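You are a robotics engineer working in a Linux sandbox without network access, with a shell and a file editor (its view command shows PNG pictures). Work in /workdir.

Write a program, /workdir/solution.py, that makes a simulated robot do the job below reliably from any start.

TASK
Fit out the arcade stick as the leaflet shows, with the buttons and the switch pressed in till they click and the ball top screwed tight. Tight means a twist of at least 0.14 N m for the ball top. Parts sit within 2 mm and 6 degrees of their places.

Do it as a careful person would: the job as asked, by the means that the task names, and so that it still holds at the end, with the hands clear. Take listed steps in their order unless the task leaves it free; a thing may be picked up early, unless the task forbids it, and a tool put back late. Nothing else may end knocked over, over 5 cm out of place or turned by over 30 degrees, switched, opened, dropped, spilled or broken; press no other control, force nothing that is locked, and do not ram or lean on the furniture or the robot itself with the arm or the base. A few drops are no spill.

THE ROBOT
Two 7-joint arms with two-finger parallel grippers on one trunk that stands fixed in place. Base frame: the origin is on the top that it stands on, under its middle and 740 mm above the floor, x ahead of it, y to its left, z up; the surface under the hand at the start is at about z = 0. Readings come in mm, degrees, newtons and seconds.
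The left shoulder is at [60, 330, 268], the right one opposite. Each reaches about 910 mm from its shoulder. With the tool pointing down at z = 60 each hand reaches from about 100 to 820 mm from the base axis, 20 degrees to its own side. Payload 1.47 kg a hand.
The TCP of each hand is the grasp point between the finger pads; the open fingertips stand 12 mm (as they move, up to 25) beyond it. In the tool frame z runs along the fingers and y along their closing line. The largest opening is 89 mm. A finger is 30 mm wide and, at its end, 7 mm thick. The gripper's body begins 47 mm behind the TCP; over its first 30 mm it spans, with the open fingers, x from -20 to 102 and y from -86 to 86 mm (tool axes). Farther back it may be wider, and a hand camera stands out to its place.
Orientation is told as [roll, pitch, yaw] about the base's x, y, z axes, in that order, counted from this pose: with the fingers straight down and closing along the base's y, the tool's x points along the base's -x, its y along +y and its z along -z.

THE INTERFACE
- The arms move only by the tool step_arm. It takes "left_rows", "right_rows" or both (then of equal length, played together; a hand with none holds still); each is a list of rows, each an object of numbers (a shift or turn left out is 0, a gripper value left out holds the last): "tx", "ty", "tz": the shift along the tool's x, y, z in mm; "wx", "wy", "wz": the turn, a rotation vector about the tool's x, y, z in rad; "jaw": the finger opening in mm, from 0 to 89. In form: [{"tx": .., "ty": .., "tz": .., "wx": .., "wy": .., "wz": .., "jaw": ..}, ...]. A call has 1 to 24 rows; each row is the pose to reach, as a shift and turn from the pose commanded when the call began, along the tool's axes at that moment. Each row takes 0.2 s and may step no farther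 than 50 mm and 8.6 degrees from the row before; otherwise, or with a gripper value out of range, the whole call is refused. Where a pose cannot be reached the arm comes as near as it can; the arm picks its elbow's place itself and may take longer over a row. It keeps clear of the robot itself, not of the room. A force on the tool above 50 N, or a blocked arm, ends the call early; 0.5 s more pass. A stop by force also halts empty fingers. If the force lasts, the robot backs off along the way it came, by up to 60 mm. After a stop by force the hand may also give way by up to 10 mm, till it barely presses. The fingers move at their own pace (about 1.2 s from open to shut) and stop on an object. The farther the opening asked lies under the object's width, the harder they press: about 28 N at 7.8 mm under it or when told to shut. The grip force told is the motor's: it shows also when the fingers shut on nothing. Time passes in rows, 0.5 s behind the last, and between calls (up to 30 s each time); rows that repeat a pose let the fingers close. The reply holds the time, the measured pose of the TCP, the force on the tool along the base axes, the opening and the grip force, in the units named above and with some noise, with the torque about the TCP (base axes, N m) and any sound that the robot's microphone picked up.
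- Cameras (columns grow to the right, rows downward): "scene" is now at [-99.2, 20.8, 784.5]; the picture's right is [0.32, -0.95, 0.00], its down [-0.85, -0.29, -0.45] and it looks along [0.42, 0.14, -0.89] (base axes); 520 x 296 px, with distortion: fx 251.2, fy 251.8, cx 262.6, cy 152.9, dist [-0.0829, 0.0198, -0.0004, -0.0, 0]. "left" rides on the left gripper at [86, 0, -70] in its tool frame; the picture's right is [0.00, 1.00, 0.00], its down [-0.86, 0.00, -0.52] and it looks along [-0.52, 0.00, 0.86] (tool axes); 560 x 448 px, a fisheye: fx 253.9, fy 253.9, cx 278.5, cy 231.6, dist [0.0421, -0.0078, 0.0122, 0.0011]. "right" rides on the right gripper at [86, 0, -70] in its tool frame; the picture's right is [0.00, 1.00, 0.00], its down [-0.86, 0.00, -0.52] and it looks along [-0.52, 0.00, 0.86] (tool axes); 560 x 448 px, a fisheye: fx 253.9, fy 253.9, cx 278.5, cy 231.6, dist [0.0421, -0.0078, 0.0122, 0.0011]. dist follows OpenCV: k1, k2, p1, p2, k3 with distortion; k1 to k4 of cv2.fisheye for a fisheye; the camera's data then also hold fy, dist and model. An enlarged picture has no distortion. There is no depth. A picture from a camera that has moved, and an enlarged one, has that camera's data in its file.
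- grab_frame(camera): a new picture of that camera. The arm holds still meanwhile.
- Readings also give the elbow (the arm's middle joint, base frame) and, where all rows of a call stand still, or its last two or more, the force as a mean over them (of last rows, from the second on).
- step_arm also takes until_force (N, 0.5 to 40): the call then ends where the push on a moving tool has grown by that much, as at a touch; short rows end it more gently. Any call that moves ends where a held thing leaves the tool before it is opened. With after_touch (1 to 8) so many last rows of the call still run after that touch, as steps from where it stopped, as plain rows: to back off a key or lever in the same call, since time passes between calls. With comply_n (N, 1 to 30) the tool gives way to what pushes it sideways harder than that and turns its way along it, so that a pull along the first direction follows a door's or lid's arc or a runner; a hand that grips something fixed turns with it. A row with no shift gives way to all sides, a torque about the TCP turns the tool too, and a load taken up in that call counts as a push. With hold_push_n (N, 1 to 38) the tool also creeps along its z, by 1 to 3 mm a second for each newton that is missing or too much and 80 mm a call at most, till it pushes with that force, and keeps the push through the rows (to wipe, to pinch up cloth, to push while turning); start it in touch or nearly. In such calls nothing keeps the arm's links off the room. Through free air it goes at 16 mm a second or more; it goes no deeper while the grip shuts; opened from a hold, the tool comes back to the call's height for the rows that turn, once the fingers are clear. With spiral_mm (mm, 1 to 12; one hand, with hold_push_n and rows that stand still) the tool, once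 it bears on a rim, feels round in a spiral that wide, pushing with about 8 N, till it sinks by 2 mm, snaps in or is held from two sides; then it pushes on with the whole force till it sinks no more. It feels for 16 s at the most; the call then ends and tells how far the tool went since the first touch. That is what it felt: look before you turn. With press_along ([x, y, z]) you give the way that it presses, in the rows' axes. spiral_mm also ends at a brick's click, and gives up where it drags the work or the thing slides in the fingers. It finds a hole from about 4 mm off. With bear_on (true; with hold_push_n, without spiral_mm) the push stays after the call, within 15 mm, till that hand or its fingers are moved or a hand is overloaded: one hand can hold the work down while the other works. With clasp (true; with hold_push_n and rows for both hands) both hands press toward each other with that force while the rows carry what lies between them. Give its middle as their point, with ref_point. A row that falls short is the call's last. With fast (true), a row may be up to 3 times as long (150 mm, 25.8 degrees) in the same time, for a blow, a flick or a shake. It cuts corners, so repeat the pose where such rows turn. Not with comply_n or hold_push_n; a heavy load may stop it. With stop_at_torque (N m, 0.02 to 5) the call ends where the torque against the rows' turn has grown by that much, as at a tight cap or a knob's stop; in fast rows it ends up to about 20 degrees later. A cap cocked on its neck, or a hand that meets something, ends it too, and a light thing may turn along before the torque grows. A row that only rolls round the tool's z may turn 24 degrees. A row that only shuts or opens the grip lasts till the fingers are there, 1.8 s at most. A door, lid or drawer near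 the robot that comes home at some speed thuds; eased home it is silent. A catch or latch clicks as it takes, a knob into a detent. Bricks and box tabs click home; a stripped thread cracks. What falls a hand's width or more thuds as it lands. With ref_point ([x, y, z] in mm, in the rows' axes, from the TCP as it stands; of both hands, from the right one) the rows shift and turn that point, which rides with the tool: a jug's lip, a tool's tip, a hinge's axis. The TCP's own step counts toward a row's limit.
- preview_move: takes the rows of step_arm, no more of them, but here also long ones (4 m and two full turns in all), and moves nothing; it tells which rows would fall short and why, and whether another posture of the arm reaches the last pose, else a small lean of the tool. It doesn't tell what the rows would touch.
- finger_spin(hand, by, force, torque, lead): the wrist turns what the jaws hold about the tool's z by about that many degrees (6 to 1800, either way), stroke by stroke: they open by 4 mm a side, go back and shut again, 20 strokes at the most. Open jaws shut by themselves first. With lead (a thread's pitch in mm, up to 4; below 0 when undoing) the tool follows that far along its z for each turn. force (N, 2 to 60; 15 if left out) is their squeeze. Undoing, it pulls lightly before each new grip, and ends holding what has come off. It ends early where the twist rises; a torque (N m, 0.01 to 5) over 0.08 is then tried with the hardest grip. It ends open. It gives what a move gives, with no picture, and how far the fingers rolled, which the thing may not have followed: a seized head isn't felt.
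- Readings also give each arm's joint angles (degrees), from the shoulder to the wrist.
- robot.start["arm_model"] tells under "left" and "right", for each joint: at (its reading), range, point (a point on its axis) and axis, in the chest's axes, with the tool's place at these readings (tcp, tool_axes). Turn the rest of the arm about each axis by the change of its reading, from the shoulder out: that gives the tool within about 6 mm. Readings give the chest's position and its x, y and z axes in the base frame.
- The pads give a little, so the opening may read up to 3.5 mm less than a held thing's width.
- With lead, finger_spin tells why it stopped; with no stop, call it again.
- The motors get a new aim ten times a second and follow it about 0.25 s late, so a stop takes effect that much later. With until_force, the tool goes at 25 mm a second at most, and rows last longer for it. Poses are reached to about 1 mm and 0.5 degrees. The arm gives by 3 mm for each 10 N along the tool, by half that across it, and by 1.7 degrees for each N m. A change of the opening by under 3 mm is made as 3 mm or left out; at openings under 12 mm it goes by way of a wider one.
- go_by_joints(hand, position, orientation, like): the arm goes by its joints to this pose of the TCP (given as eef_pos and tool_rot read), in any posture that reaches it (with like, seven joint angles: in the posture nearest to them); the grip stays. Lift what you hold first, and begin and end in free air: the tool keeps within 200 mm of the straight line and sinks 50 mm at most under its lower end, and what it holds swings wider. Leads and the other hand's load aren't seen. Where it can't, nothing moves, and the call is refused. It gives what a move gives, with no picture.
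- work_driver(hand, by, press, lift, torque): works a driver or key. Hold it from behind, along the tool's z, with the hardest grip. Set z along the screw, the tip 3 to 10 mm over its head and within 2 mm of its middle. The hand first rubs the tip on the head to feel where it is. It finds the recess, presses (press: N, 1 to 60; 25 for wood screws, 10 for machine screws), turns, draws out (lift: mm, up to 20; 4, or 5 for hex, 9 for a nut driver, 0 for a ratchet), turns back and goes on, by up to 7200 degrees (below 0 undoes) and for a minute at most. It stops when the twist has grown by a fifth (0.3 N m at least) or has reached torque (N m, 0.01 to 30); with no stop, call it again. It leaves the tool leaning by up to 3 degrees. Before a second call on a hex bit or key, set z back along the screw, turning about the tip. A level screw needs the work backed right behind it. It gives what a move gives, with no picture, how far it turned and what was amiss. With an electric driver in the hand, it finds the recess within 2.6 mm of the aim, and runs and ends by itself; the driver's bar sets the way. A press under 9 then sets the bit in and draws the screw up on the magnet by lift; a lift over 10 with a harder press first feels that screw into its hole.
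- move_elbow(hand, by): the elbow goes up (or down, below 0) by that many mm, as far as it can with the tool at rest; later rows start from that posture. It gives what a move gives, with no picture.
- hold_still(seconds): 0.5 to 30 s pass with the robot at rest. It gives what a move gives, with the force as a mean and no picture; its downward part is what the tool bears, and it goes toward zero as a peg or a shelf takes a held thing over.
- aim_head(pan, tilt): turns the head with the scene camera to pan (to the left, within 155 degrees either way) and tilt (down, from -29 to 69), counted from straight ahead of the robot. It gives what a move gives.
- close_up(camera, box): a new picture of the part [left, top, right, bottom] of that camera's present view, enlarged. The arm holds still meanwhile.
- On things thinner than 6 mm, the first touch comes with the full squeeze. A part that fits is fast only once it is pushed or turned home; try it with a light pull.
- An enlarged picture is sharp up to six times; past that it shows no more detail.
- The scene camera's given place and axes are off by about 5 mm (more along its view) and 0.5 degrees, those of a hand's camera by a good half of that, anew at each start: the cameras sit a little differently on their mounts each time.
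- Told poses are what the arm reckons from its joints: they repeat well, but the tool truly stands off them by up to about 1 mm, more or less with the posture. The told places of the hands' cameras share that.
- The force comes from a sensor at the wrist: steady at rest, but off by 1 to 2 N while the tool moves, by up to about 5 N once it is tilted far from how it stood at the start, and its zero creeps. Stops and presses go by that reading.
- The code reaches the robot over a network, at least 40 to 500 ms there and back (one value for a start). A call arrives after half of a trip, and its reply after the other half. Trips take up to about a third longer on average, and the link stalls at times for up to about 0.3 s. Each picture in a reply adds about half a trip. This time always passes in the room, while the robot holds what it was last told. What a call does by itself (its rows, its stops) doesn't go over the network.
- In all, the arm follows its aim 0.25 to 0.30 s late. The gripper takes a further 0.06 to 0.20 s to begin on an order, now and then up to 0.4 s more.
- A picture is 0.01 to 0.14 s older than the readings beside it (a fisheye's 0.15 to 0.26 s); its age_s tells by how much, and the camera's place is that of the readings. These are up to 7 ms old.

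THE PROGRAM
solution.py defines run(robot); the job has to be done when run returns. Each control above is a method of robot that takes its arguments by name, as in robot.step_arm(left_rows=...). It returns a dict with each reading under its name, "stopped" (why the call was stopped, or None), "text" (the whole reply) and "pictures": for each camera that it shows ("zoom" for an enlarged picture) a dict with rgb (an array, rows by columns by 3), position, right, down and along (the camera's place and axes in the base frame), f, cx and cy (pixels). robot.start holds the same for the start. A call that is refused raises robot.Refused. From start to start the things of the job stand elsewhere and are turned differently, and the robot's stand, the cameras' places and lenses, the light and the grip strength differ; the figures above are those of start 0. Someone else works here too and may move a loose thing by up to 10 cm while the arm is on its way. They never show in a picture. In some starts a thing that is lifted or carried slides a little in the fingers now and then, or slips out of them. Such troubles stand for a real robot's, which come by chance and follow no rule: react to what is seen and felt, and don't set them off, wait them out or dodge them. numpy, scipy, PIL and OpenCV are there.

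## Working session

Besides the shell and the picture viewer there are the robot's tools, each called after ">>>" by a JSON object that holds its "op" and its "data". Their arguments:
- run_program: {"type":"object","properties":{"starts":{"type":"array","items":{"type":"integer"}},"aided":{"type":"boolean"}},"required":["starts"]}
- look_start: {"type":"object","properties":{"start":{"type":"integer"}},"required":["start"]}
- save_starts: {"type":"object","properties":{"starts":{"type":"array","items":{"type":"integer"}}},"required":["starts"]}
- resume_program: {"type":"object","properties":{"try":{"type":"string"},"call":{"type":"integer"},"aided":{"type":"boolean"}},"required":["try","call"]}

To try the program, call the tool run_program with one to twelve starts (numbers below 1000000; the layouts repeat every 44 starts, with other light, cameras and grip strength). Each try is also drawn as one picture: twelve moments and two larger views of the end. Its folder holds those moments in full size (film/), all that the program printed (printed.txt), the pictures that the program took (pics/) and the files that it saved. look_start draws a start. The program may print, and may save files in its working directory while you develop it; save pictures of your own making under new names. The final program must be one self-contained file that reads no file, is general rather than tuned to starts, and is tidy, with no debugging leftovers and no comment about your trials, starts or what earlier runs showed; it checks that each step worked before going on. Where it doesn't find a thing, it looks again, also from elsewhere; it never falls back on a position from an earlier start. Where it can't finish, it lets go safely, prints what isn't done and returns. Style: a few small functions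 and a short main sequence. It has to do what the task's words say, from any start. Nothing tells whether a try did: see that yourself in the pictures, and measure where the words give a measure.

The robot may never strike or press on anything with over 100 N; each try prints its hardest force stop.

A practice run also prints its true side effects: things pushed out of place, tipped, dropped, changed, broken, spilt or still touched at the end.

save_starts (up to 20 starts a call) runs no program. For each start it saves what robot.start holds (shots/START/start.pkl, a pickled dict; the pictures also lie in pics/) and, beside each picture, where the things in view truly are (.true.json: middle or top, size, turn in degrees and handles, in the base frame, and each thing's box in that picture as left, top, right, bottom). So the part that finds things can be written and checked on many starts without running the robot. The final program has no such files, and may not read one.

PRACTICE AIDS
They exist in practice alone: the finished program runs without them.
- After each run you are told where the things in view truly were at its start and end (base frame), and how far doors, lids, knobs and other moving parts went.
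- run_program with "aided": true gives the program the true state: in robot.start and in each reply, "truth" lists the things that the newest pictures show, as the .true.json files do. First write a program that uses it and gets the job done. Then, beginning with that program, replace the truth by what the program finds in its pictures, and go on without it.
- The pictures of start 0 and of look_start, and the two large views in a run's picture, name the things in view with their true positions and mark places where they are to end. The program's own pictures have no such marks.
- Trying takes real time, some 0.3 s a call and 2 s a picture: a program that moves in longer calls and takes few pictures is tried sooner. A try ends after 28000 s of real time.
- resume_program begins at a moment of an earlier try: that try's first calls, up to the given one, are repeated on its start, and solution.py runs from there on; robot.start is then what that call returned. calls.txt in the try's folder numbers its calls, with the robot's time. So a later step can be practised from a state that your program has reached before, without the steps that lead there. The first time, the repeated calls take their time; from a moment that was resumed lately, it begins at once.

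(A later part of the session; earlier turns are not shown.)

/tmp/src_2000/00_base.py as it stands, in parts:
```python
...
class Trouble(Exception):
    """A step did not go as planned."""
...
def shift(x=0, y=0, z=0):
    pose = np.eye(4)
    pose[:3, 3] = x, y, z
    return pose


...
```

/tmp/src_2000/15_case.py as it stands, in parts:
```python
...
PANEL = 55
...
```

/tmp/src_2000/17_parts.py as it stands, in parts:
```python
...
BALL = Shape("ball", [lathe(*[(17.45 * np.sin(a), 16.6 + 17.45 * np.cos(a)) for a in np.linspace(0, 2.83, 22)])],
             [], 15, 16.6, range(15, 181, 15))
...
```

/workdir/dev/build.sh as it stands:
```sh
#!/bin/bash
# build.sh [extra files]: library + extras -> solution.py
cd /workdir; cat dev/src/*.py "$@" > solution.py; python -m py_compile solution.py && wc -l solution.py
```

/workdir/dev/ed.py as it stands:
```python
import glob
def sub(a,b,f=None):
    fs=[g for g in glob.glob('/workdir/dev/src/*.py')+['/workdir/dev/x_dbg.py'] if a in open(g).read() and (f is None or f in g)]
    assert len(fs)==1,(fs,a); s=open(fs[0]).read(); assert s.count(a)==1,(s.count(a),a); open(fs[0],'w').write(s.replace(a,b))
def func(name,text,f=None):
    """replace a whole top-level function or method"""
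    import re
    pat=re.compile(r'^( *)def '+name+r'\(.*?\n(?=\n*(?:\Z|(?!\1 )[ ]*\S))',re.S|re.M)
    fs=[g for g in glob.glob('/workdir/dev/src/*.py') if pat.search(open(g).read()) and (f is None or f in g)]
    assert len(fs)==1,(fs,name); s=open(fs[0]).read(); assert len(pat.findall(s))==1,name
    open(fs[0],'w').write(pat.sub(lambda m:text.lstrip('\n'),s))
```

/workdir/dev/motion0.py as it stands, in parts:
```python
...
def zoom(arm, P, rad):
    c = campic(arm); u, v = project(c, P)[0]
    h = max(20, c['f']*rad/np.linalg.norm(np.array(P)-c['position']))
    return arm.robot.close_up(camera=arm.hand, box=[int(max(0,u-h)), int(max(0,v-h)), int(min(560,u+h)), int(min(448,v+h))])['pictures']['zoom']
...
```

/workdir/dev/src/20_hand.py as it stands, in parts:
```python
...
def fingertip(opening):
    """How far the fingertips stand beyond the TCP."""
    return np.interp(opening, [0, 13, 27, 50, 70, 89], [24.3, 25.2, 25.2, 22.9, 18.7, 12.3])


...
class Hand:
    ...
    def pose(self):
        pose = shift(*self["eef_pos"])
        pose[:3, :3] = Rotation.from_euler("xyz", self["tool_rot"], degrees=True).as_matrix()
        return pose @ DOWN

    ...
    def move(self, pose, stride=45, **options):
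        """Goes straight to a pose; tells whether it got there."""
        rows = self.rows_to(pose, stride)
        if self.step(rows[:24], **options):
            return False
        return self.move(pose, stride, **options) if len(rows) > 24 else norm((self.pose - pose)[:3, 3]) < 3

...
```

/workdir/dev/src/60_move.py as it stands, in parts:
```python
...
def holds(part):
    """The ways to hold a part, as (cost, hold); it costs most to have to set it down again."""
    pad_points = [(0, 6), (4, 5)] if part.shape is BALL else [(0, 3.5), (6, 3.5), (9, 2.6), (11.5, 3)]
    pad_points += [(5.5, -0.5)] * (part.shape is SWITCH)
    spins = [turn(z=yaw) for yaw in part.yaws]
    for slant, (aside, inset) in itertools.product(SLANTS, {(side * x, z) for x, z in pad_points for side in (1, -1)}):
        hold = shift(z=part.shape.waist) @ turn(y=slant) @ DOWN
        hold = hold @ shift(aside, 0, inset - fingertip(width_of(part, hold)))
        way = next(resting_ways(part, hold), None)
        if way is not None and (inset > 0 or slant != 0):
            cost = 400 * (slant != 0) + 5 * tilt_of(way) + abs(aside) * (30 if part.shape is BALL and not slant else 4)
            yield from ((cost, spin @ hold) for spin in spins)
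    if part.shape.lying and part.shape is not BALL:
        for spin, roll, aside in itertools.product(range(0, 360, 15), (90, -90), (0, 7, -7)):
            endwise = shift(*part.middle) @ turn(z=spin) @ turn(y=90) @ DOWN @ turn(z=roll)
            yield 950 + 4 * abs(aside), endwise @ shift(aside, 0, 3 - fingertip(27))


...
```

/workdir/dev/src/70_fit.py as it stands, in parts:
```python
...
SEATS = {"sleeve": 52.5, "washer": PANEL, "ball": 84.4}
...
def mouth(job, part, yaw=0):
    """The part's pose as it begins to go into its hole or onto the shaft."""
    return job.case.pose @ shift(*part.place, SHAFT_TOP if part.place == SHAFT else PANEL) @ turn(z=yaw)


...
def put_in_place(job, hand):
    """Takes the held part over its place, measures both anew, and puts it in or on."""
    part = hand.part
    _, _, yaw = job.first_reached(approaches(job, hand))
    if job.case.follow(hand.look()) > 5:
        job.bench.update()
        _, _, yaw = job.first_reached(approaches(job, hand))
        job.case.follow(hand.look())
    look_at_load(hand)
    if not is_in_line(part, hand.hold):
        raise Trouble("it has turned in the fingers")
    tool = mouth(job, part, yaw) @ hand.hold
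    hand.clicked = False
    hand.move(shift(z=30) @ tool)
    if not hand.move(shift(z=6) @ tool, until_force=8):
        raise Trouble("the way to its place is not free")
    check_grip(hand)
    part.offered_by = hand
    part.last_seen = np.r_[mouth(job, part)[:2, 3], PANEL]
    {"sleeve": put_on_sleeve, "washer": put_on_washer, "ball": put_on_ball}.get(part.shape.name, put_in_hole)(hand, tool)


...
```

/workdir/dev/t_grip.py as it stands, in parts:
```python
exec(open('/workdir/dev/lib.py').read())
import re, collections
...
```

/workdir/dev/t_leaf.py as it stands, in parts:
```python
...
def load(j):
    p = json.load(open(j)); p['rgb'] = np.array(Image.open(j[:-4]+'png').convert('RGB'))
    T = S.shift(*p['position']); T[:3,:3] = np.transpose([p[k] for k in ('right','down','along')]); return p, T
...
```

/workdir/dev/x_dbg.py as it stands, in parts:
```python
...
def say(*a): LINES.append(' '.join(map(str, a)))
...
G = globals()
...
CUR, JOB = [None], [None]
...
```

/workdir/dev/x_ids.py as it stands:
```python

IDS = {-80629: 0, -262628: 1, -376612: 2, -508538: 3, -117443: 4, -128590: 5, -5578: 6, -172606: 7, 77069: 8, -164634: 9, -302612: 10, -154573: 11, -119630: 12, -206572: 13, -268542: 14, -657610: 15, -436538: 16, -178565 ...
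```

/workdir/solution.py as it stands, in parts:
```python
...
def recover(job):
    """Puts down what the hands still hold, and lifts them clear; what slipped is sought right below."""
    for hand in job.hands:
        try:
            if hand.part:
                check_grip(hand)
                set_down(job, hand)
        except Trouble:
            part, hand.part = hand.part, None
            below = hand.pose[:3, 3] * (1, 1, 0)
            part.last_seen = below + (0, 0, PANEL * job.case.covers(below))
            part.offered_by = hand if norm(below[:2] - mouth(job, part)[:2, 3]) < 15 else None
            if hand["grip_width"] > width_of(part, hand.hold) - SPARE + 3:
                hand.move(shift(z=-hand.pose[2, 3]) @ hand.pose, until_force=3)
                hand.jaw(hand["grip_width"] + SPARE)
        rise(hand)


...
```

View /tmp/m.png

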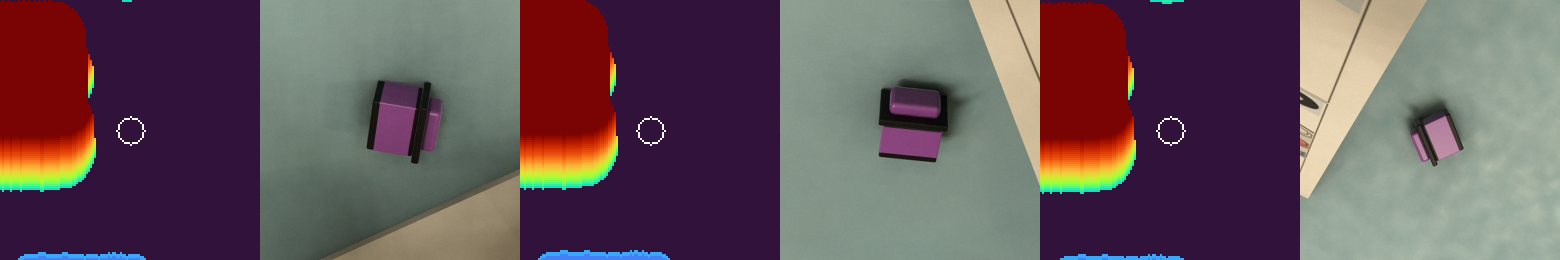

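```bash
cd /workdir && python - <<'EOF'
import sys; sys.path.insert(0,'/workdir/dev')
from ed import *
sub('''        for spin, roll, aside in itertools.product(range(0, 360, 15), (90, -90), (0, 7, -7)):
''', '''        for spin, roll, aside in itertools.product(range(0, 360, 15), (90, -90), (0, 7, -7, 11, -11)):
''')
sub('''endwise @ shift(aside, 0, 3 - fingertip(27))''', '''endwise @ shift(aside, 0, (2 if abs(aside) > 7 else 3) - fingertip(27))''')
EOF
python dev/t_grip.py 039_start29:79 039_start29:83 039_start29:88 039_start29:91 039_start29:95
cat > dev/x_fast.py <<'EOF'

_seat, _seen = G['height_over_seat'], []
def seat(job, hand, part):
    h = _seat(job, hand, part)
    if part.shape is BALL:
        _seen.append(h)
        if len(_seen) == 2 and job.case.pose[0, 3] < 300: raise Trouble('forced failure')
    return h
G['height_over_seat'] = seat
_ball = G['put_on_ball']
def ball(hand, tool):
    let = G['let_go']
    def drag(h):
        if JOB[0].case.pose[0, 3] > 300: h.move(shift(-9, 4) @ h.pose, stride=1)
        let(h)
    G['let_go'] = drag
    try: _ball(hand, tool)
    finally: G['let_go'] = let
G['put_on_ball'] = ball
_fast = G['is_fast']
G['is_fast'] = lambda h: (r := _fast(h), say('  fast', r))[0]
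EOF
cat > dev/x_cfg.py <<'EOF'

class _All(dict):
    def __contains__(s, k): return True
    def __missing__(s, k): return [0, 12, 13, 14]
CFG = _All()
BUDGET = 600
DROP, SEED = (0, 1), 1
EOF
dev/build.sh dev/x_ids.py dev/x_cfg.py dev/x_dbg.py dev/x_fast.py
```

```text
039_start29:79 the purple switch [ 597.25 -270.59    7.54] axis [-0.79  0.6   0.11] {'ok': 3, 'solve': 3, 'crowd': 170} [(1099, 'right', 43, 90), (1111, 'right', 58, 90), (2333, 'right', 29, 90)]
039_start29:83 the purple switch [ 595.78 -269.87   11.07] axis [-0.8   0.58  0.13] {'ok': 4, 'solve': 4, 'crowd': 168} [(1103, 'right', 47, 90), (1115, 'right', 62, 90), (2312, 'right', 32, 90)]
039_start29:88 the purple switch [ 597.23 -271.62    7.8 ] axis [-0.79  0.6   0.1 ] {'ok': 6, 'solve': 6, 'crowd': 164} [(1100, 'right', 45, 90), (1113, 'right', 60, 90), (2312, 'right', 31, 90)]
039_start29:91 the purple switch [ 597.14 -270.93    8.07] axis [-0.79  0.6   0.1 ] {'ok': 3, 'solve': 3, 'crowd': 170} [(1100, 'right', 45, 90), (1112, 'right', 60, 90), (2330, 'right', 30, 90)]
039_start29:95 the purple switch [ 598.   -271.72   11.47] axis [-0.79  0.6   0.09] {'ok': 11, 'solve': 11, 'crowd': 214} [(1049, 'right', 20, 90), (1084, 'right', 35, 90), (1112, 'right', 50, 90)]
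1576 solution.py
```

>>> {"op": "run_program", "data": {"starts": [29,31,26,27], "aided": true}}

```text
start 29: the program ran to its end; ended at 612 s after 280 calls; force stops 0; side effects: none; picture: runs/040_start29/film.png
truly, at the start (base frame, mm): shaft sleeve middle [445.0, 252.0, 20.0], turned 64.0 degrees; dust washer middle [324.0, 234.0, 13.0], turned 90.0 degrees; large arcade button middle [95.0, -150.0, 14.0], turned 36.0 degrees; large arcade button middle [174.0, 138.0, 14.0], turned 161.0 degrees; large arcade button middle [206.0, -113.0, 14.0], turned -52.0 degrees; large arcade button middle [236.0, 369.0, 14.0], turned 157.0 degrees; large arcade button middle [480.0, -74.0, 14.0], turned -34.0 degrees; large arcade button middle [407.0, -238.0, 18.0], turned -53.0 degrees; large arcade button middle [487.0, 162.0, 14.0], turned -62.0 degrees; large arcade button middle [298.0, -332.0, 14.0], turned -69.0 degrees; small arcade button middle [362.0, -339.0, 14.0], turned -103.0 degrees; small arcade button middle [455.0, 359.0, 14.0], turned -151.0 degrees; small arcade button middle [183.0, -186.0, 14.0], turned 174.0 degrees; rocker switch middle [597.0, -271.0, 8.0], turned -127.0 degrees; ball top middle [191.0, -9.0, 17.0], turned 117.0 degrees; arcade stick case middle [340.0, 20.0, 46.0], turned -90.0 degrees
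truly, at the end (base frame, mm): shaft sleeve middle [323.0, 111.0, 68.0], turned 147.0 degrees; dust washer middle [324.0, 111.0, 56.0], turned 47.0 degrees; large arcade button middle [95.0, -150.0, 14.0], turned 36.0 degrees; large arcade button middle [174.0, 138.0, 14.0], turned 161.0 degrees; large arcade button middle [206.0, -113.0, 14.0], turned -52.0 degrees; large arcade button middle [236.0, 369.0, 14.0], turned 157.0 degrees; large arcade button middle [480.0, -74.0, 14.0], turned -34.0 degrees; large arcade button middle [407.0, -238.0, 18.0], turned -53.0 degrees; large arcade button middle [487.0, 162.0, 14.0], turned -62.0 degrees; large arcade button middle [298.0, -332.0, 14.0], turned -69.0 degrees; small arcade button middle [362.0, -339.0, 14.0], turned -103.0 degrees; small arcade button middle [455.0, 359.0, 14.0], turned -151.0 degrees; small arcade button middle [183.0, -186.0, 14.0], turned 174.0 degrees; rocker switch middle [400.0, 137.0, 51.0], turned -89.0 degrees; ball top middle [322.0, 111.0, 101.0], turned -63.0 degrees
The stick is fitted out.

start 31: the program ran to its end; ended at 910 s after 382 calls; force stops 0; side effects: none; picture: runs/040_start31/film.png
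truly, at the start (base frame, mm): shaft sleeve middle [377.0, 190.0, 16.0], turned -153.0 degrees; dust washer middle [224.0, 334.0, 13.0], turned 90.0 degrees; large arcade button middle [42.0, -142.0, 14.0], turned -56.0 degrees; large arcade button middle [54.0, 215.0, 14.0], turned 138.0 degrees; large arcade button middle [455.0, -135.0, 14.0], turned -40.0 degrees; large arcade button middle [273.0, 469.0, 14.0], turned 25.0 degrees; large arcade button middle [255.0, -143.0, 18.0], turned 136.0 degrees; large arcade button middle [96.0, 72.0, 14.0], turned -15.0 degrees; large arcade button middle [181.0, 391.0, 18.0], turned 93.0 degrees; large arcade button middle [109.0, 139.0, 14.0], turned 80.0 degrees; small arcade button middle [431.0, -208.0, 14.0], turned 57.0 degrees; small arcade button middle [81.0, 428.0, 14.0], turned -173.0 degrees; small arcade button middle [157.0, -231.0, 14.0], turned -20.0 degrees; rocker switch middle [168.0, -130.0, 12.0], turned -148.0 degrees; ball top middle [414.0, 460.0, 17.0], turned 5.0 degrees; leaflet middle [503.0, 122.0, 133.0], turned -90.0 degrees
truly, at the end (base frame, mm): shaft sleeve middle [228.0, 208.0, 68.0], turned 56.0 degrees; dust washer middle [228.0, 209.0, 56.0], turned 90.0 degrees; large arcade button middle [42.0, -142.0, 14.0], turned -56.0 degrees; large arcade button middle [54.0, 215.0, 14.0], turned 138.0 degrees; large arcade button middle [455.0, -135.0, 14.0], turned -40.0 degrees; large arcade button middle [273.0, 469.0, 14.0], turned 25.0 degrees; large arcade button middle [255.0, -143.0, 18.0], turned 136.0 degrees; large arcade button middle [96.0, 72.0, 14.0], turned -15.0 degrees; large arcade button middle [181.0, 391.0, 18.0], turned 93.0 degrees; large arcade button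 middle [109.0, 139.0, 14.0], turned 80.0 degrees; small arcade button middle [431.0, -208.0, 14.0], turned 57.0 degrees; small arcade button middle [157.0, -231.0, 14.0], turned -20.0 degrees; rocker switch middle [306.0, 232.0, 51.0], turned -90.0 degrees; ball top middle [228.0, 208.0, 101.0], turned -38.0 degrees
the red ball: forced failure
the red ball: it is in its place already
The stick is fitted out.

start 26: the program ran to its end; ended at 630 s after 285 calls; force stops 0; side effects: none; picture: runs/040_start26/film.png
truly, at the start (base frame, mm): shaft sleeve middle [339.0, 168.0, 16.0], turned 100.0 degrees; dust washer middle [317.0, 47.0, 13.0], turned 88.0 degrees; large arcade button middle [180.0, -301.0, 14.0], turned 64.0 degrees; large arcade button middle [356.0, 99.0, 18.0], turned 19.0 degrees; large arcade button middle [430.0, -400.0, 18.0], turned -8.0 degrees; large arcade button middle [571.0, 100.0, 14.0], turned -93.0 degrees; large arcade button middle [144.0, -548.0, 14.0], turned -91.0 degrees; large arcade button middle [152.0, -404.0, 14.0], turned -68.0 degrees; large arcade button middle [124.0, -6.0, 14.0], turned -118.0 degrees; large arcade button middle [274.0, -378.0, 18.0], turned -42.0 degrees; small arcade button middle [198.0, -237.0, 14.0], turned 93.0 degrees; small arcade button middle [254.0, 29.0, 18.0], turned -131.0 degrees; small arcade button middle [313.0, -523.0, 14.0], turned -159.0 degrees; rocker switch middle [583.0, -487.0, 8.0], turned -171.0 degrees; ball top middle [433.0, 92.0, 21.0], turned -72.0 degrees; arcade stick case middle [340.0, -180.0, 46.0], turned -90.0 degrees
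truly, at the end (base frame, mm): shaft sleeve middle [325.0, -90.0, 68.0], turned -127.0 degrees; dust washer middle [325.0, -90.0, 56.0], turned -112.0 degrees; large arcade button middle [180.0, -301.0, 14.0], turned 64.0 degrees; large arcade button middle [356.0, 99.0, 18.0], turned 19.0 degrees; large arcade button middle [430.0, -400.0, 18.0], turned -8.0 degrees; large arcade button middle [571.0, 100.0, 14.0], turned -93.0 degrees; large arcade button middle [144.0, -548.0, 14.0], turned -91.0 degrees; large arcade button middle [152.0, -404.0, 14.0], turned -68.0 degrees; large arcade button middle [124.0, -6.0, 14.0], turned -118.0 degrees; large arcade button middle [274.0, -378.0, 18.0], turned -42.0 degrees; small arcade button middle [198.0, -237.0, 14.0], turned 93.0 degrees; small arcade button middle [255.0, 29.0, 18.0], turned -131.0 degrees; small arcade button middle [313.0, -523.0, 14.0], turned -159.0 degrees; rocker switch middle [402.0, -64.0, 51.0], turned 91.0 degrees; ball top middle [325.0, -89.0, 101.0], turned -81.0 degrees
The stick is fitted out.

start 27: the program ran to its end; ended at 1190 s after 565 calls; force stops 0; side effects: none; picture: runs/040_start27/film.png
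truly, at the start (base frame, mm): shaft sleeve middle [430.0, 310.0, 16.0], turned -35.0 degrees; dust washer middle [274.0, 184.0, 13.0], turned 90.0 degrees; large arcade button middle [399.0, -250.0, 18.0], turned -52.0 degrees; large arcade button middle [58.0, 87.0, 14.0], turned 82.0 degrees; large arcade button middle [432.0, -62.0, 14.0], turned 98.0 degrees; large arcade button middle [73.0, -69.0, 14.0], turned 105.0 degrees; large arcade button middle [474.0, -293.0, 14.0], turned 88.0 degrees; large arcade button middle [48.0, -232.0, 14.0], turned -25.0 degrees; large arcade button middle [58.0, 213.0, 14.0], turned -162.0 degrees; large arcade button middle [342.0, -394.0, 14.0], turned -27.0 degrees; small arcade button middle [141.0, 3.0, 14.0], turned 106.0 degrees; small arcade button middle [298.0, 292.0, 14.0], turned -68.0 degrees; small arcade button middle [402.0, -322.0, 18.0], turned 28.0 degrees; rocker switch middle [202.0, -410.0, 8.0], turned 11.0 degrees; ball top middle [123.0, 156.0, 17.0], turned -78.0 degrees; kitting tray middle [302.0, -275.0, 4.0], turned -90.0 degrees
truly, at the end (base frame, mm): shaft sleeve middle [278.0, 58.0, 68.0], turned -47.0 degrees; dust washer middle [278.0, 58.0, 56.0], turned -120.0 degrees; large arcade button middle [399.0, -250.0, 18.0], turned -52.0 degrees; large arcade button middle [58.0, 87.0, 14.0], turned 82.0 degrees; large arcade button middle [432.0, -62.0, 14.0], turned 98.0 degrees; large arcade button middle [73.0, -69.0, 14.0], turned 105.0 degrees; large arcade button middle [474.0, -293.0, 14.0], turned 88.0 degrees; large arcade button middle [48.0, -232.0, 14.0], turned -25.0 degrees; large arcade button middle [58.0, 213.0, 14.0], turned -162.0 degrees; large arcade button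 middle [342.0, -394.0, 14.0], turned -27.0 degrees; small arcade button middle [141.0, 3.0, 14.0], turned 106.0 degrees; small arcade button middle [298.0, 292.0, 14.0], turned -68.0 degrees; small arcade button middle [402.0, -322.0, 18.0], turned 28.0 degrees; rocker switch middle [356.0, 82.0, 51.0], turned -90.0 degrees; ball top middle [278.0, 58.0, 101.0], turned 113.0 degrees; leaflet middle [566.0, -47.0, 133.0], turned -90.0 degrees
the black sleeve: it slipped out of the fingers
the red ball: forced failure
Stopped, as it is nowhere to be seen. Not done: the red ball
```

```bash
cd /workdir && grep -h "  case \|  seat\|  fast" runs/040_start{29,26}/log.txt | tr '\n' '|'; python - <<'EOF'
import sys; sys.path.insert(0,'/workdir/dev')
from ed import *
sub('''    part.last_seen = np.r_[mouth(job, part)[:2, 3], PANEL]
''', '''    part.last_seen = np.r_[mouth(job, part)[:2, 3], SEATS.get(part.shape.name, PANEL)]
''')
EOF
sed -i "s/if len(_seen) == 2 and job.case.pose\[0, 3\] < 300/if len(_seen) in (1, 3) and job.case.pose[0, 3] < 300/" dev/x_fast.py; sed -i "s/return \[0, 12, 13, 14\]/return [12, 13, 14]/" dev/x_cfg.py; dev/build.sh dev/x_ids.py dev/x_cfg.py dev/x_dbg.py dev/x_fast.py
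```

```text
  case [340.4  19.2] 0.22 moved 1.1|  case [340.8  19.9] 0.23 moved 0.8|  case [340.9  20. ] 0.24 moved 0.2|  seat 179 -1.0 shares ['0.89', '0.89', '0.59']|  case [340.9  19.8] 0.24 moved 0.2|  case [341.   20.1] 0.25 moved 0.3|  seat 214 -1.8 shares ['0.77', '0.82', '0.83']|  case [340.9  19.9] 0.24 moved 0.2|  fast True|  case [337.3  23.3] 1.70 moved 5.0|  seat 266 5.2 shares ['0.98', '0.98', '0.98']|  case [337.2  23.5] 1.71 moved 0.2|  seat 276 0.1 shares ['1.00', '1.00', '1.00']|  case [ 340.3 -180.8] 0.10 moved 0.5|  case [ 339.9 -180.8] -0.07 moved 0.3|  case [ 339.8 -180.6] -0.08 moved 0.2|  seat 173 -0.3 shares ['0.85', '0.85', '0.54']|  case [ 339.9 -180.6] -0.09 moved 0.1|  case [ 339.9 -180.6] -0.05 moved 0.0|  seat 206 0.2 shares ['0.91', '0.91', '0.91']|  case [ 339.9 -180.6] -0.05 moved 0.1|  fast True|  case [ 338.  -177.7] 0.71 moved 3.5|  seat 271 5.0 shares ['0.99', '0.99', '0.99']|  case [ 337.9 -177.6] 0.68 moved 0.1|  seat 281 -0.3 shares ['1.00', '1.00', '1.00']|1576 solution.py
```

>>> {"op": "run_program", "data": {"starts": [27,31], "aided": true}}

```text
start 27: the program ran to its end; ended at 969 s after 444 calls; force stops 0; side effects: none; picture: runs/041_start27/film.png
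truly, at the start (base frame, mm): shaft sleeve middle [430.0, 310.0, 16.0], turned -35.0 degrees; dust washer middle [274.0, 184.0, 13.0], turned 90.0 degrees; large arcade button middle [399.0, -250.0, 18.0], turned -52.0 degrees; large arcade button middle [58.0, 87.0, 14.0], turned 82.0 degrees; large arcade button middle [432.0, -62.0, 14.0], turned 98.0 degrees; large arcade button middle [73.0, -69.0, 14.0], turned 105.0 degrees; large arcade button middle [474.0, -293.0, 14.0], turned 88.0 degrees; large arcade button middle [48.0, -232.0, 14.0], turned -25.0 degrees; large arcade button middle [58.0, 213.0, 14.0], turned -162.0 degrees; large arcade button middle [342.0, -394.0, 14.0], turned -27.0 degrees; small arcade button middle [141.0, 3.0, 14.0], turned 106.0 degrees; small arcade button middle [298.0, 292.0, 14.0], turned -68.0 degrees; small arcade button middle [402.0, -322.0, 18.0], turned 28.0 degrees; rocker switch middle [202.0, -410.0, 8.0], turned 11.0 degrees; ball top middle [123.0, 156.0, 17.0], turned -78.0 degrees; kitting tray middle [302.0, -275.0, 4.0], turned -90.0 degrees
truly, at the end (base frame, mm): shaft sleeve middle [278.0, 58.0, 68.0], turned 59.0 degrees; dust washer middle [278.0, 57.0, 56.0], turned -119.0 degrees; large arcade button middle [399.0, -250.0, 18.0], turned -52.0 degrees; large arcade button middle [58.0, 87.0, 14.0], turned 82.0 degrees; large arcade button middle [432.0, -62.0, 14.0], turned 98.0 degrees; large arcade button middle [73.0, -69.0, 14.0], turned 105.0 degrees; large arcade button middle [474.0, -293.0, 14.0], turned 88.0 degrees; large arcade button middle [48.0, -232.0, 14.0], turned -25.0 degrees; large arcade button middle [58.0, 213.0, 14.0], turned -162.0 degrees; large arcade button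 middle [342.0, -394.0, 14.0], turned -27.0 degrees; small arcade button middle [141.0, 3.0, 14.0], turned 106.0 degrees; small arcade button middle [298.0, 292.0, 14.0], turned -68.0 degrees; small arcade button middle [402.0, -322.0, 18.0], turned 28.0 degrees; rocker switch middle [202.0, -410.0, 8.0], turned 11.0 degrees; ball top middle [278.0, 58.0, 101.0], turned 98.0 degrees
the red ball: forced failure
the red ball: it is in its place already
the red ball: forced failure
the red ball: it is in its place already
The stick is fitted out.

start 31: the program ran to its end; ended at 687 s after 275 calls; force stops 0; side effects: none; picture: runs/041_start31/film.png
truly, at the start (base frame, mm): shaft sleeve middle [377.0, 190.0, 16.0], turned -153.0 degrees; dust washer middle [224.0, 334.0, 13.0], turned 90.0 degrees; large arcade button middle [42.0, -142.0, 14.0], turned -56.0 degrees; large arcade button middle [54.0, 215.0, 14.0], turned 138.0 degrees; large arcade button middle [455.0, -135.0, 14.0], turned -40.0 degrees; large arcade button middle [273.0, 469.0, 14.0], turned 25.0 degrees; large arcade button middle [255.0, -143.0, 18.0], turned 136.0 degrees; large arcade button middle [96.0, 72.0, 14.0], turned -15.0 degrees; large arcade button middle [181.0, 391.0, 18.0], turned 93.0 degrees; large arcade button middle [109.0, 139.0, 14.0], turned 80.0 degrees; small arcade button middle [431.0, -208.0, 14.0], turned 57.0 degrees; small arcade button middle [81.0, 428.0, 14.0], turned -173.0 degrees; small arcade button middle [157.0, -231.0, 14.0], turned -20.0 degrees; rocker switch middle [168.0, -130.0, 12.0], turned -148.0 degrees; ball top middle [414.0, 460.0, 17.0], turned 5.0 degrees; leaflet middle [503.0, 122.0, 133.0], turned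 -90.0 degrees
truly, at the end (base frame, mm): shaft sleeve middle [224.0, 208.0, 68.0], turned 62.0 degrees; dust washer middle [223.0, 209.0, 56.0], turned 91.0 degrees; large arcade button middle [42.0, -142.0, 14.0], turned -56.0 degrees; large arcade button middle [54.0, 215.0, 14.0], turned 138.0 degrees; large arcade button middle [455.0, -135.0, 14.0], turned -40.0 degrees; large arcade button middle [273.0, 469.0, 14.0], turned 25.0 degrees; large arcade button middle [255.0, -143.0, 18.0], turned 136.0 degrees; large arcade button middle [96.0, 72.0, 14.0], turned -15.0 degrees; large arcade button middle [181.0, 391.0, 18.0], turned 93.0 degrees; large arcade button middle [109.0, 139.0, 14.0], turned 80.0 degrees; small arcade button middle [431.0, -208.0, 14.0], turned 57.0 degrees; small arcade button middle [81.0, 428.0, 14.0], turned -173.0 degrees; small arcade button middle [157.0, -231.0, 14.0], turned -20.0 degrees; rocker switch middle [168.0, -130.0, 12.0], turned -148.0 degrees; ball top middle [224.0, 208.0, 101.0], turned -22.0 degrees
the red ball: forced failure
the red ball: it is in its place already
the red ball: forced failure
the red ball: it is in its place already
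The stick is fitted out.
```

```bash
cd /workdir && python - <<'EOF'
import sys; sys.path.insert(0,'/workdir/dev')
from ed import *
sub('''        except Trouble:
            part, hand.part = hand.part, None
''', '''        except (Trouble, job.robot.Refused):
            part, hand.part = hand.part, None
''')
EOF
dev/build.sh && diff /tmp/solution_036.py solution.py; cp solution.py /tmp/solution_final.py
```

```text
1444 solution.py
1047c1047
<         for spin, roll, aside in itertools.product(range(0, 360, 15), (90, -90), (0, 7, -7)):
---
>         for spin, roll, aside in itertools.product(range(0, 360, 15), (90, -90), (0, 7, -7, 11, -11)):
1049c1049
<             yield 950 + 4 * abs(aside), endwise @ shift(aside, 0, 3 - fingertip(27))
---
>             yield 950 + 4 * abs(aside), endwise @ shift(aside, 0, (2 if abs(aside) > 7 else 3) - fingertip(27))
1090a1091,1097
> def is_fast(hand):
>     """Tries with a light pull whether the held part is fast where it is."""
>     start = hand.pose
>     hand.move(shift(z=8) @ start, stride=0.7, until_force=9)
>     return hand.pose[2, 3] < start[2, 3] + 3
> 
> 
1117a1125,1128
>     if norm((moved(seen, part.middle) - mouth(job, part)[:3, 3])[:2]) < 15 and is_fast(hand):
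>         let_go(hand)
>         part.offered_by = hand
>         raise Trouble("it is in its place already")
1286,1288c1297
<     start = hand.pose
<     hand.move(shift(z=8) @ start, stride=0.7, until_force=9)
<     if hand.pose[2, 3] > start[2, 3] + 3:
---
>     if not is_fast(hand):
1311c1320
<     part.last_seen = np.r_[mouth(job, part)[:2, 3], PANEL]
---
>     part.last_seen = np.r_[mouth(job, part)[:2, 3], SEATS.get(part.shape.name, PANEL)]
1326c1335
<     """Looks how far above its seat on the shaft a part is."""
---
>     """Looks how far above its seat on the shaft a part is; putting it on may have shifted the case."""
1328a1338
>     job.case.follow(hand.look())
1398c1408
<         except Trouble:
---
>         except (Trouble, job.robot.Refused):
```

>>> {"op": "run_program", "data": {"starts": [32,33,34,35,36,37]}}

```text
start 32: the program ran to its end; ended at 1408 s after 698 calls; force stops 0; side effects: none; picture: runs/042_start32/film.png
truly, at the start (base frame, mm): shaft sleeve middle [387.0, 314.0, 20.0], turned -174.0 degrees; dust washer middle [324.0, 334.0, 13.0], turned 90.0 degrees; large arcade button middle [483.0, -259.0, 14.0], turned -147.0 degrees; large arcade button middle [473.0, 281.0, 14.0], turned 134.0 degrees; large arcade button middle [164.0, -78.0, 14.0], turned -91.0 degrees; large arcade button middle [445.0, 343.0, 18.0], turned -58.0 degrees; large arcade button middle [371.0, -170.0, 18.0], turned -5.0 degrees; large arcade button middle [475.0, 89.0, 14.0], turned 48.0 degrees; large arcade button middle [306.0, 469.0, 14.0], turned -162.0 degrees; large arcade button middle [361.0, -301.0, 14.0], turned 137.0 degrees; small arcade button middle [186.0, 172.0, 14.0], turned 50.0 degrees; small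 arcade button middle [356.0, 408.0, 18.0], turned -119.0 degrees; small arcade button middle [204.0, -223.0, 14.0], turned 35.0 degrees; rocker switch middle [325.0, -234.0, 8.0], turned -59.0 degrees; ball top middle [109.0, 213.0, 17.0], turned 88.0 degrees; arcade stick case middle [340.0, 120.0, 46.0], turned -90.0 degrees
truly, at the end (base frame, mm): shaft sleeve middle [326.0, 207.0, 68.0], turned -63.0 degrees; dust washer middle [327.0, 207.0, 56.0], turned 60.0 degrees; large arcade button middle [319.0, 39.0, 50.0], turned 167.0 degrees; large arcade button middle [359.0, 78.0, 50.0], turned 79.0 degrees; large arcade button middle [304.0, 117.0, 50.0], turned -25.0 degrees; large arcade button middle [318.0, 78.0, 50.0], turned -129.0 degrees; large arcade button middle [360.0, 39.0, 50.0], turned 24.0 degrees; large arcade button middle [354.0, 0.0, 50.0], turned -175.0 degrees; large arcade button middle [345.0, 117.0, 50.0], turned 77.0 degrees; large arcade button middle [313.0, 0.0, 50.0], turned -17.0 degrees; small arcade button middle [408.0, 20.0, 50.0], turned -40.0 degrees; small arcade button middle [407.0, 58.0, 50.0], turned -124.0 degrees; small arcade button middle [407.0, 96.0, 50.0], turned 79.0 degrees; rocker switch middle [404.0, 232.0, 51.0], turned 91.0 degrees; ball top middle [326.0, 207.0, 101.0], turned -85.0 degrees
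the yellow large button: it is not in the fingers
The stick is fitted out.

start 33: the program ran to its end; ended at 1582 s after 756 calls; force stops 0; side effects: none; picture: runs/042_start33/film.png
truly, at the start (base frame, mm): shaft sleeve middle [78.0, 52.0, 16.0], turned 175.0 degrees; dust washer middle [324.0, 134.0, 13.0], turned 90.0 degrees; large arcade button middle [148.0, -152.0, 14.0], turned -27.0 degrees; large arcade button middle [517.0, 257.0, 14.0], turned 38.0 degrees; large arcade button middle [441.0, -322.0, 18.0], turned 84.0 degrees; large arcade button middle [91.0, 230.0, 14.0], turned -99.0 degrees; large arcade button middle [185.0, -241.0, 14.0], turned -60.0 degrees; large arcade button middle [538.0, -285.0, 14.0], turned 24.0 degrees; large arcade button middle [433.0, 120.0, 18.0], turned 11.0 degrees; large arcade button middle [608.0, -268.0, 14.0], turned -138.0 degrees; small arcade button middle [187.0, -76.0, 14.0], turned 143.0 degrees; small arcade button middle [411.0, 254.0, 14.0], turned -80.0 degrees; small arcade button middle [314.0, -356.0, 18.0], turned 150.0 degrees; rocker switch middle [468.0, -457.0, 8.0], turned 38.0 degrees; ball top middle [380.0, 134.0, 25.0], turned 90.0 degrees; leaflet middle [608.0, -14.0, 133.0], turned -91.0 degrees
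truly, at the end (base frame, mm): shaft sleeve middle [327.0, 9.0, 68.0], turned 98.0 degrees; dust washer middle [327.0, 10.0, 56.0], turned 105.0 degrees; large arcade button middle [346.0, -81.0, 50.0], turned -86.0 degrees; large arcade button middle [360.0, -119.0, 50.0], turned -26.0 degrees; large arcade button middle [305.0, -81.0, 50.0], turned 111.0 degrees; large arcade button middle [319.0, -120.0, 50.0], turned -86.0 degrees; large arcade button middle [360.0, -158.0, 50.0], turned -48.0 degrees; large arcade button middle [354.0, -198.0, 50.0], turned 103.0 degrees; large arcade button middle [319.0, -159.0, 50.0], turned -34.0 degrees; large arcade button middle [313.0, -198.0, 50.0], turned 132.0 degrees; small arcade button middle [408.0, -102.0, 50.0], turned -175.0 degrees; small arcade button middle [408.0, -140.0, 50.0], turned -100.0 degrees; small arcade button middle [408.0, -178.0, 50.0], turned 61.0 degrees; rocker switch middle [405.0, 34.0, 51.0], turned 90.0 degrees; ball top middle [327.0, 9.0, 101.0], turned 113.0 degrees
the blue large button: it is not as it first seemed
The stick is fitted out.

start 34: the program ran to its end; ended at 1849 s after 837 calls; force stops 0; side effects: none; picture: runs/042_start34/film.png
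truly, at the start (base frame, mm): shaft sleeve middle [215.0, 177.0, 23.0], turned 71.0 degrees; dust washer middle [309.0, 131.0, 13.0], turned 95.0 degrees; large arcade button middle [342.0, -349.0, 18.0], turned 118.0 degrees; large arcade button middle [546.0, 206.0, 14.0], turned 103.0 degrees; large arcade button middle [228.0, -458.0, 14.0], turned -23.0 degrees; large arcade button middle [385.0, 155.0, 18.0], turned 56.0 degrees; large arcade button middle [210.0, -180.0, 14.0], turned -79.0 degrees; large arcade button middle [196.0, -39.0, 14.0], turned 8.0 degrees; large arcade button middle [294.0, 243.0, 16.0], turned -22.0 degrees; large arcade button middle [122.0, -243.0, 14.0], turned -62.0 degrees; small arcade button middle [301.0, -479.0, 14.0], turned 107.0 degrees; small arcade button middle [510.0, 290.0, 14.0], turned -33.0 degrees; small arcade button middle [82.0, -155.0, 14.0], turned 92.0 degrees; rocker switch middle [508.0, -337.0, 8.0], turned -152.0 degrees; ball top middle [475.0, 23.0, 17.0], turned 66.0 degrees; arcade stick case middle [340.0, -80.0, 46.0], turned -90.0 degrees
truly, at the end (base frame, mm): shaft sleeve middle [326.0, 9.0, 68.0], turned 83.0 degrees; dust washer middle [326.0, 10.0, 56.0], turned 111.0 degrees; large arcade button middle [319.0, -159.0, 50.0], turned 94.0 degrees; large arcade button middle [359.0, -119.0, 50.0], turned -31.0 degrees; large arcade button middle [304.0, -81.0, 50.0], turned 86.0 degrees; large arcade button middle [318.0, -120.0, 50.0], turned -35.0 degrees; large arcade button middle [360.0, -158.0, 50.0], turned -94.0 degrees; large arcade button middle [354.0, -198.0, 50.0], turned 159.0 degrees; large arcade button middle [345.0, -81.0, 50.0], turned -78.0 degrees; large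 arcade button middle [313.0, -198.0, 50.0], turned -63.0 degrees; small arcade button middle [408.0, -178.0, 50.0], turned 153.0 degrees; small arcade button middle [407.0, -140.0, 50.0], turned -76.0 degrees; small arcade button middle [407.0, -102.0, 50.0], turned -167.0 degrees; rocker switch middle [403.0, 34.0, 51.0], turned -89.0 degrees; ball top middle [326.0, 9.0, 101.0], turned 0.0 degrees
the purple switch: the fingers do not get round it
the red large button: it is not in the fingers
the yellow large button: it is not as it first seemed
The stick is fitted out.

start 35: the program ran to its end; ended at 1580 s after 660 calls; force stops 0; side effects: none; picture: runs/042_start35/film.png
truly, at the start (base frame, mm): shaft sleeve middle [142.0, 564.0, 16.0], turned -179.0 degrees; dust washer middle [319.0, 422.0, 13.0], turned 88.0 degrees; large arcade button middle [91.0, 49.0, 14.0], turned 127.0 degrees; large arcade button middle [193.0, 188.0, 14.0], turned -120.0 degrees; large arcade button middle [126.0, 114.0, 14.0], turned -135.0 degrees; large arcade button middle [432.0, 409.0, 18.0], turned -178.0 degrees; large arcade button middle [550.0, -98.0, 14.0], turned -141.0 degrees; large arcade button middle [206.0, 102.0, 14.0], turned -162.0 degrees; large arcade button middle [255.0, 443.0, 19.0], turned 13.0 degrees; large arcade button middle [507.0, -22.0, 14.0], turned 83.0 degrees; small arcade button middle [369.0, -93.0, 14.0], turned -165.0 degrees; small arcade button middle [492.0, 346.0, 14.0], turned -146.0 degrees; small arcade button middle [196.0, -4.0, 14.0], turned 0.0 degrees; rocker switch middle [315.0, 30.0, 12.0], turned 35.0 degrees; ball top middle [566.0, 513.0, 17.0], turned 36.0 degrees; kitting tray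 middle [347.0, 452.0, 9.0], turned -92.0 degrees
truly, at the end (base frame, mm): shaft sleeve middle [326.0, 310.0, 68.0], turned -151.0 degrees; dust washer middle [327.0, 310.0, 56.0], turned 29.0 degrees; large arcade button middle [345.0, 220.0, 50.0], turned -130.0 degrees; large arcade button middle [312.0, 102.0, 50.0], turned 150.0 degrees; large arcade button middle [304.0, 219.0, 50.0], turned -135.0 degrees; large arcade button middle [318.0, 180.0, 50.0], turned -137.0 degrees; large arcade button middle [359.0, 142.0, 50.0], turned 177.0 degrees; large arcade button middle [353.0, 103.0, 50.0], turned -47.0 degrees; large arcade button middle [318.0, 141.0, 50.0], turned -130.0 degrees; large arcade button middle [359.0, 181.0, 50.0], turned 110.0 degrees; small arcade button middle [407.0, 122.0, 50.0], turned 109.0 degrees; small arcade button middle [407.0, 160.0, 50.0], turned -40.0 degrees; small arcade button middle [407.0, 198.0, 50.0], turned 76.0 degrees; rocker switch middle [404.0, 334.0, 51.0], turned 90.0 degrees; ball top middle [326.0, 310.0, 101.0], turned -4.0 degrees
the white small button: it slipped out of the fingers
The stick is fitted out.

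start 36: the program ran to its end; ended at 1299 s after 643 calls; force stops 0; side effects: none; picture: runs/042_start36/film.png
truly, at the start (base frame, mm): shaft sleeve middle [216.0, 103.0, 16.0], turned -144.0 degrees; dust washer middle [318.0, 243.0, 13.0], turned 91.0 degrees; large arcade button middle [214.0, -347.0, 14.0], turned -156.0 degrees; large arcade button middle [337.0, 385.0, 14.0], turned -114.0 degrees; large arcade button middle [478.0, 60.0, 14.0], turned 129.0 degrees; large arcade button middle [554.0, 295.0, 14.0], turned -110.0 degrees; large arcade button middle [494.0, -331.0, 14.0], turned 36.0 degrees; large arcade button middle [414.0, -257.0, 18.0], turned -138.0 degrees; large arcade button middle [441.0, 374.0, 14.0], turned 89.0 degrees; large arcade button middle [353.0, -266.0, 18.0], turned 100.0 degrees; small arcade button middle [95.0, -26.0, 14.0], turned 54.0 degrees; small arcade button middle [448.0, 241.0, 18.0], turned -102.0 degrees; small arcade button middle [336.0, -370.0, 14.0], turned -127.0 degrees; rocker switch middle [265.0, -214.0, 12.0], turned 161.0 degrees; ball top middle [519.0, 393.0, 17.0], turned 3.0 degrees; leaflet middle [627.0, -6.0, 133.0], turned -90.0 degrees
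truly, at the end (base frame, mm): shaft sleeve middle [327.0, 108.0, 68.0], turned 49.0 degrees; dust washer middle [328.0, 107.0, 56.0], turned 74.0 degrees; large arcade button middle [319.0, -60.0, 50.0], turned -140.0 degrees; large arcade button middle [359.0, -21.0, 50.0], turned 109.0 degrees; large arcade button middle [360.0, -60.0, 50.0], turned -138.0 degrees; large arcade button middle [354.0, -99.0, 50.0], turned 176.0 degrees; large arcade button middle [304.0, 18.0, 50.0], turned 109.0 degrees; large arcade button middle [318.0, -21.0, 50.0], turned -94.0 degrees; large arcade button middle [345.0, 18.0, 50.0], turned 78.0 degrees; large arcade button middle [313.0, -99.0, 50.0], turned -33.0 degrees; small arcade button middle [407.0, -4.0, 50.0], turned -79.0 degrees; small arcade button middle [408.0, -42.0, 50.0], turned -73.0 degrees; small arcade button middle [408.0, -80.0, 50.0], turned -71.0 degrees; rocker switch middle [405.0, 132.0, 51.0], turned 90.0 degrees; ball top middle [327.0, 108.0, 101.0], turned 25.0 degrees
The stick is fitted out.

start 37: the program ran to its end; ended at 593 s after 371 calls; force stops 0; side effects: none; picture: runs/042_start37/film.png
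truly, at the start (base frame, mm): shaft sleeve middle [258.0, 273.0, 20.0], turned -99.0 degrees; dust washer middle [323.0, 220.0, 13.0], turned 90.0 degrees; large arcade button middle [69.0, -181.0, 14.0], turned 9.0 degrees; large arcade button middle [366.0, 359.0, 14.0], turned 134.0 degrees; large arcade button middle [481.0, -41.0, 14.0], turned -114.0 degrees; large arcade button middle [536.0, 285.0, 14.0], turned -91.0 degrees; large arcade button middle [497.0, -338.0, 14.0], turned -129.0 degrees; large arcade button middle [166.0, -86.0, 14.0], turned 55.0 degrees; large arcade button middle [173.0, -21.0, 14.0], turned 149.0 degrees; large arcade button middle [175.0, -185.0, 14.0], turned 143.0 degrees; small arcade button middle [321.0, -312.0, 14.0], turned 163.0 degrees; small arcade button middle [166.0, 159.0, 14.0], turned -141.0 degrees; small arcade button middle [308.0, -178.0, 18.0], turned -84.0 degrees; rocker switch middle [205.0, 46.0, 8.0], turned 8.0 degrees; ball top middle [517.0, 372.0, 17.0], turned 129.0 degrees; kitting tray middle [352.0, -225.0, 4.0], turned -90.0 degrees
truly, at the end (base frame, mm): shaft sleeve middle [258.0, 273.0, 20.0], turned -99.0 degrees; dust washer middle [323.0, 220.0, 13.0], turned 90.0 degrees; large arcade button middle [69.0, -181.0, 14.0], turned 9.0 degrees; large arcade button middle [366.0, 359.0, 14.0], turned 134.0 degrees; large arcade button middle [481.0, -41.0, 14.0], turned -114.0 degrees; large arcade button middle [536.0, 285.0, 14.0], turned -91.0 degrees; large arcade button middle [497.0, -338.0, 14.0], turned -129.0 degrees; large arcade button middle [166.0, -86.0, 14.0], turned 55.0 degrees; large arcade button middle [173.0, -21.0, 14.0], turned 149.0 degrees; large arcade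 button middle [175.0, -185.0, 14.0], turned 143.0 degrees; small arcade button middle [408.0, -4.0, 50.0], turned 103.0 degrees; small arcade button middle [408.0, -42.0, 50.0], turned 147.0 degrees; small arcade button middle [308.0, -178.0, 18.0], turned -84.0 degrees; rocker switch middle [406.0, 132.0, 51.0], turned 91.0 degrees; ball top middle [517.0, 372.0, 17.0], turned 129.0 degrees; kitting tray middle [352.0, -225.0, 4.0], turned -90.0 degrees
Stopped, as it is nowhere to be seen. Not done: the white small button, the blue large button, the red large button, the yellow large button, the green large button, the yellow large button, the green large button, the blue large button, the red large button, the black sleeve, the black washer, the red ball
```

```bash
cd /workdir && python - <<'EOF'
import numpy as np, cv2, glob, re, json
from PIL import Image
ims=[]; run='042_start37'
Z=sorted(glob.glob(f'/workdir/runs/{run}/pics/*zoom.png'), key=lambda s:int(re.findall(r'/(\d+)_z',s)[0]))
print(len(Z))
for z in Z[6:38]:
    im=cv2.resize(np.array(Image.open(z).convert('RGB')),(165,165)); p=json.load(open(z[:-3]+'json')); c=np.array(p['position'])+np.array(p['along'])*(14-p['position'][2])/p['along'][2]
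    cv2.putText(im,re.findall(r'/(\d+)_z',z)[0]+' %d,%d'%tuple(c[:2]),(4,16),0,.5,(255,0,255),1); ims.append(im)
ims+=[0*ims[0]]*(-len(ims)%8)
top=np.vstack([np.hstack(ims[i:i+8]) for i in range(0,len(ims),8)])
R=sorted(glob.glob(f'/workdir/runs/{run}/pics/*right.png'), key=lambda s:int(re.findall(r'/(\d+)_r',s)[0]))
low=np.hstack([cv2.resize(np.array(Image.open(r).convert('RGB')),(440,352)) for r in R[2:5]])
Image.fromarray(np.vstack([top,low])).save('/tmp/m.png')
EOF
```

```text
29
```

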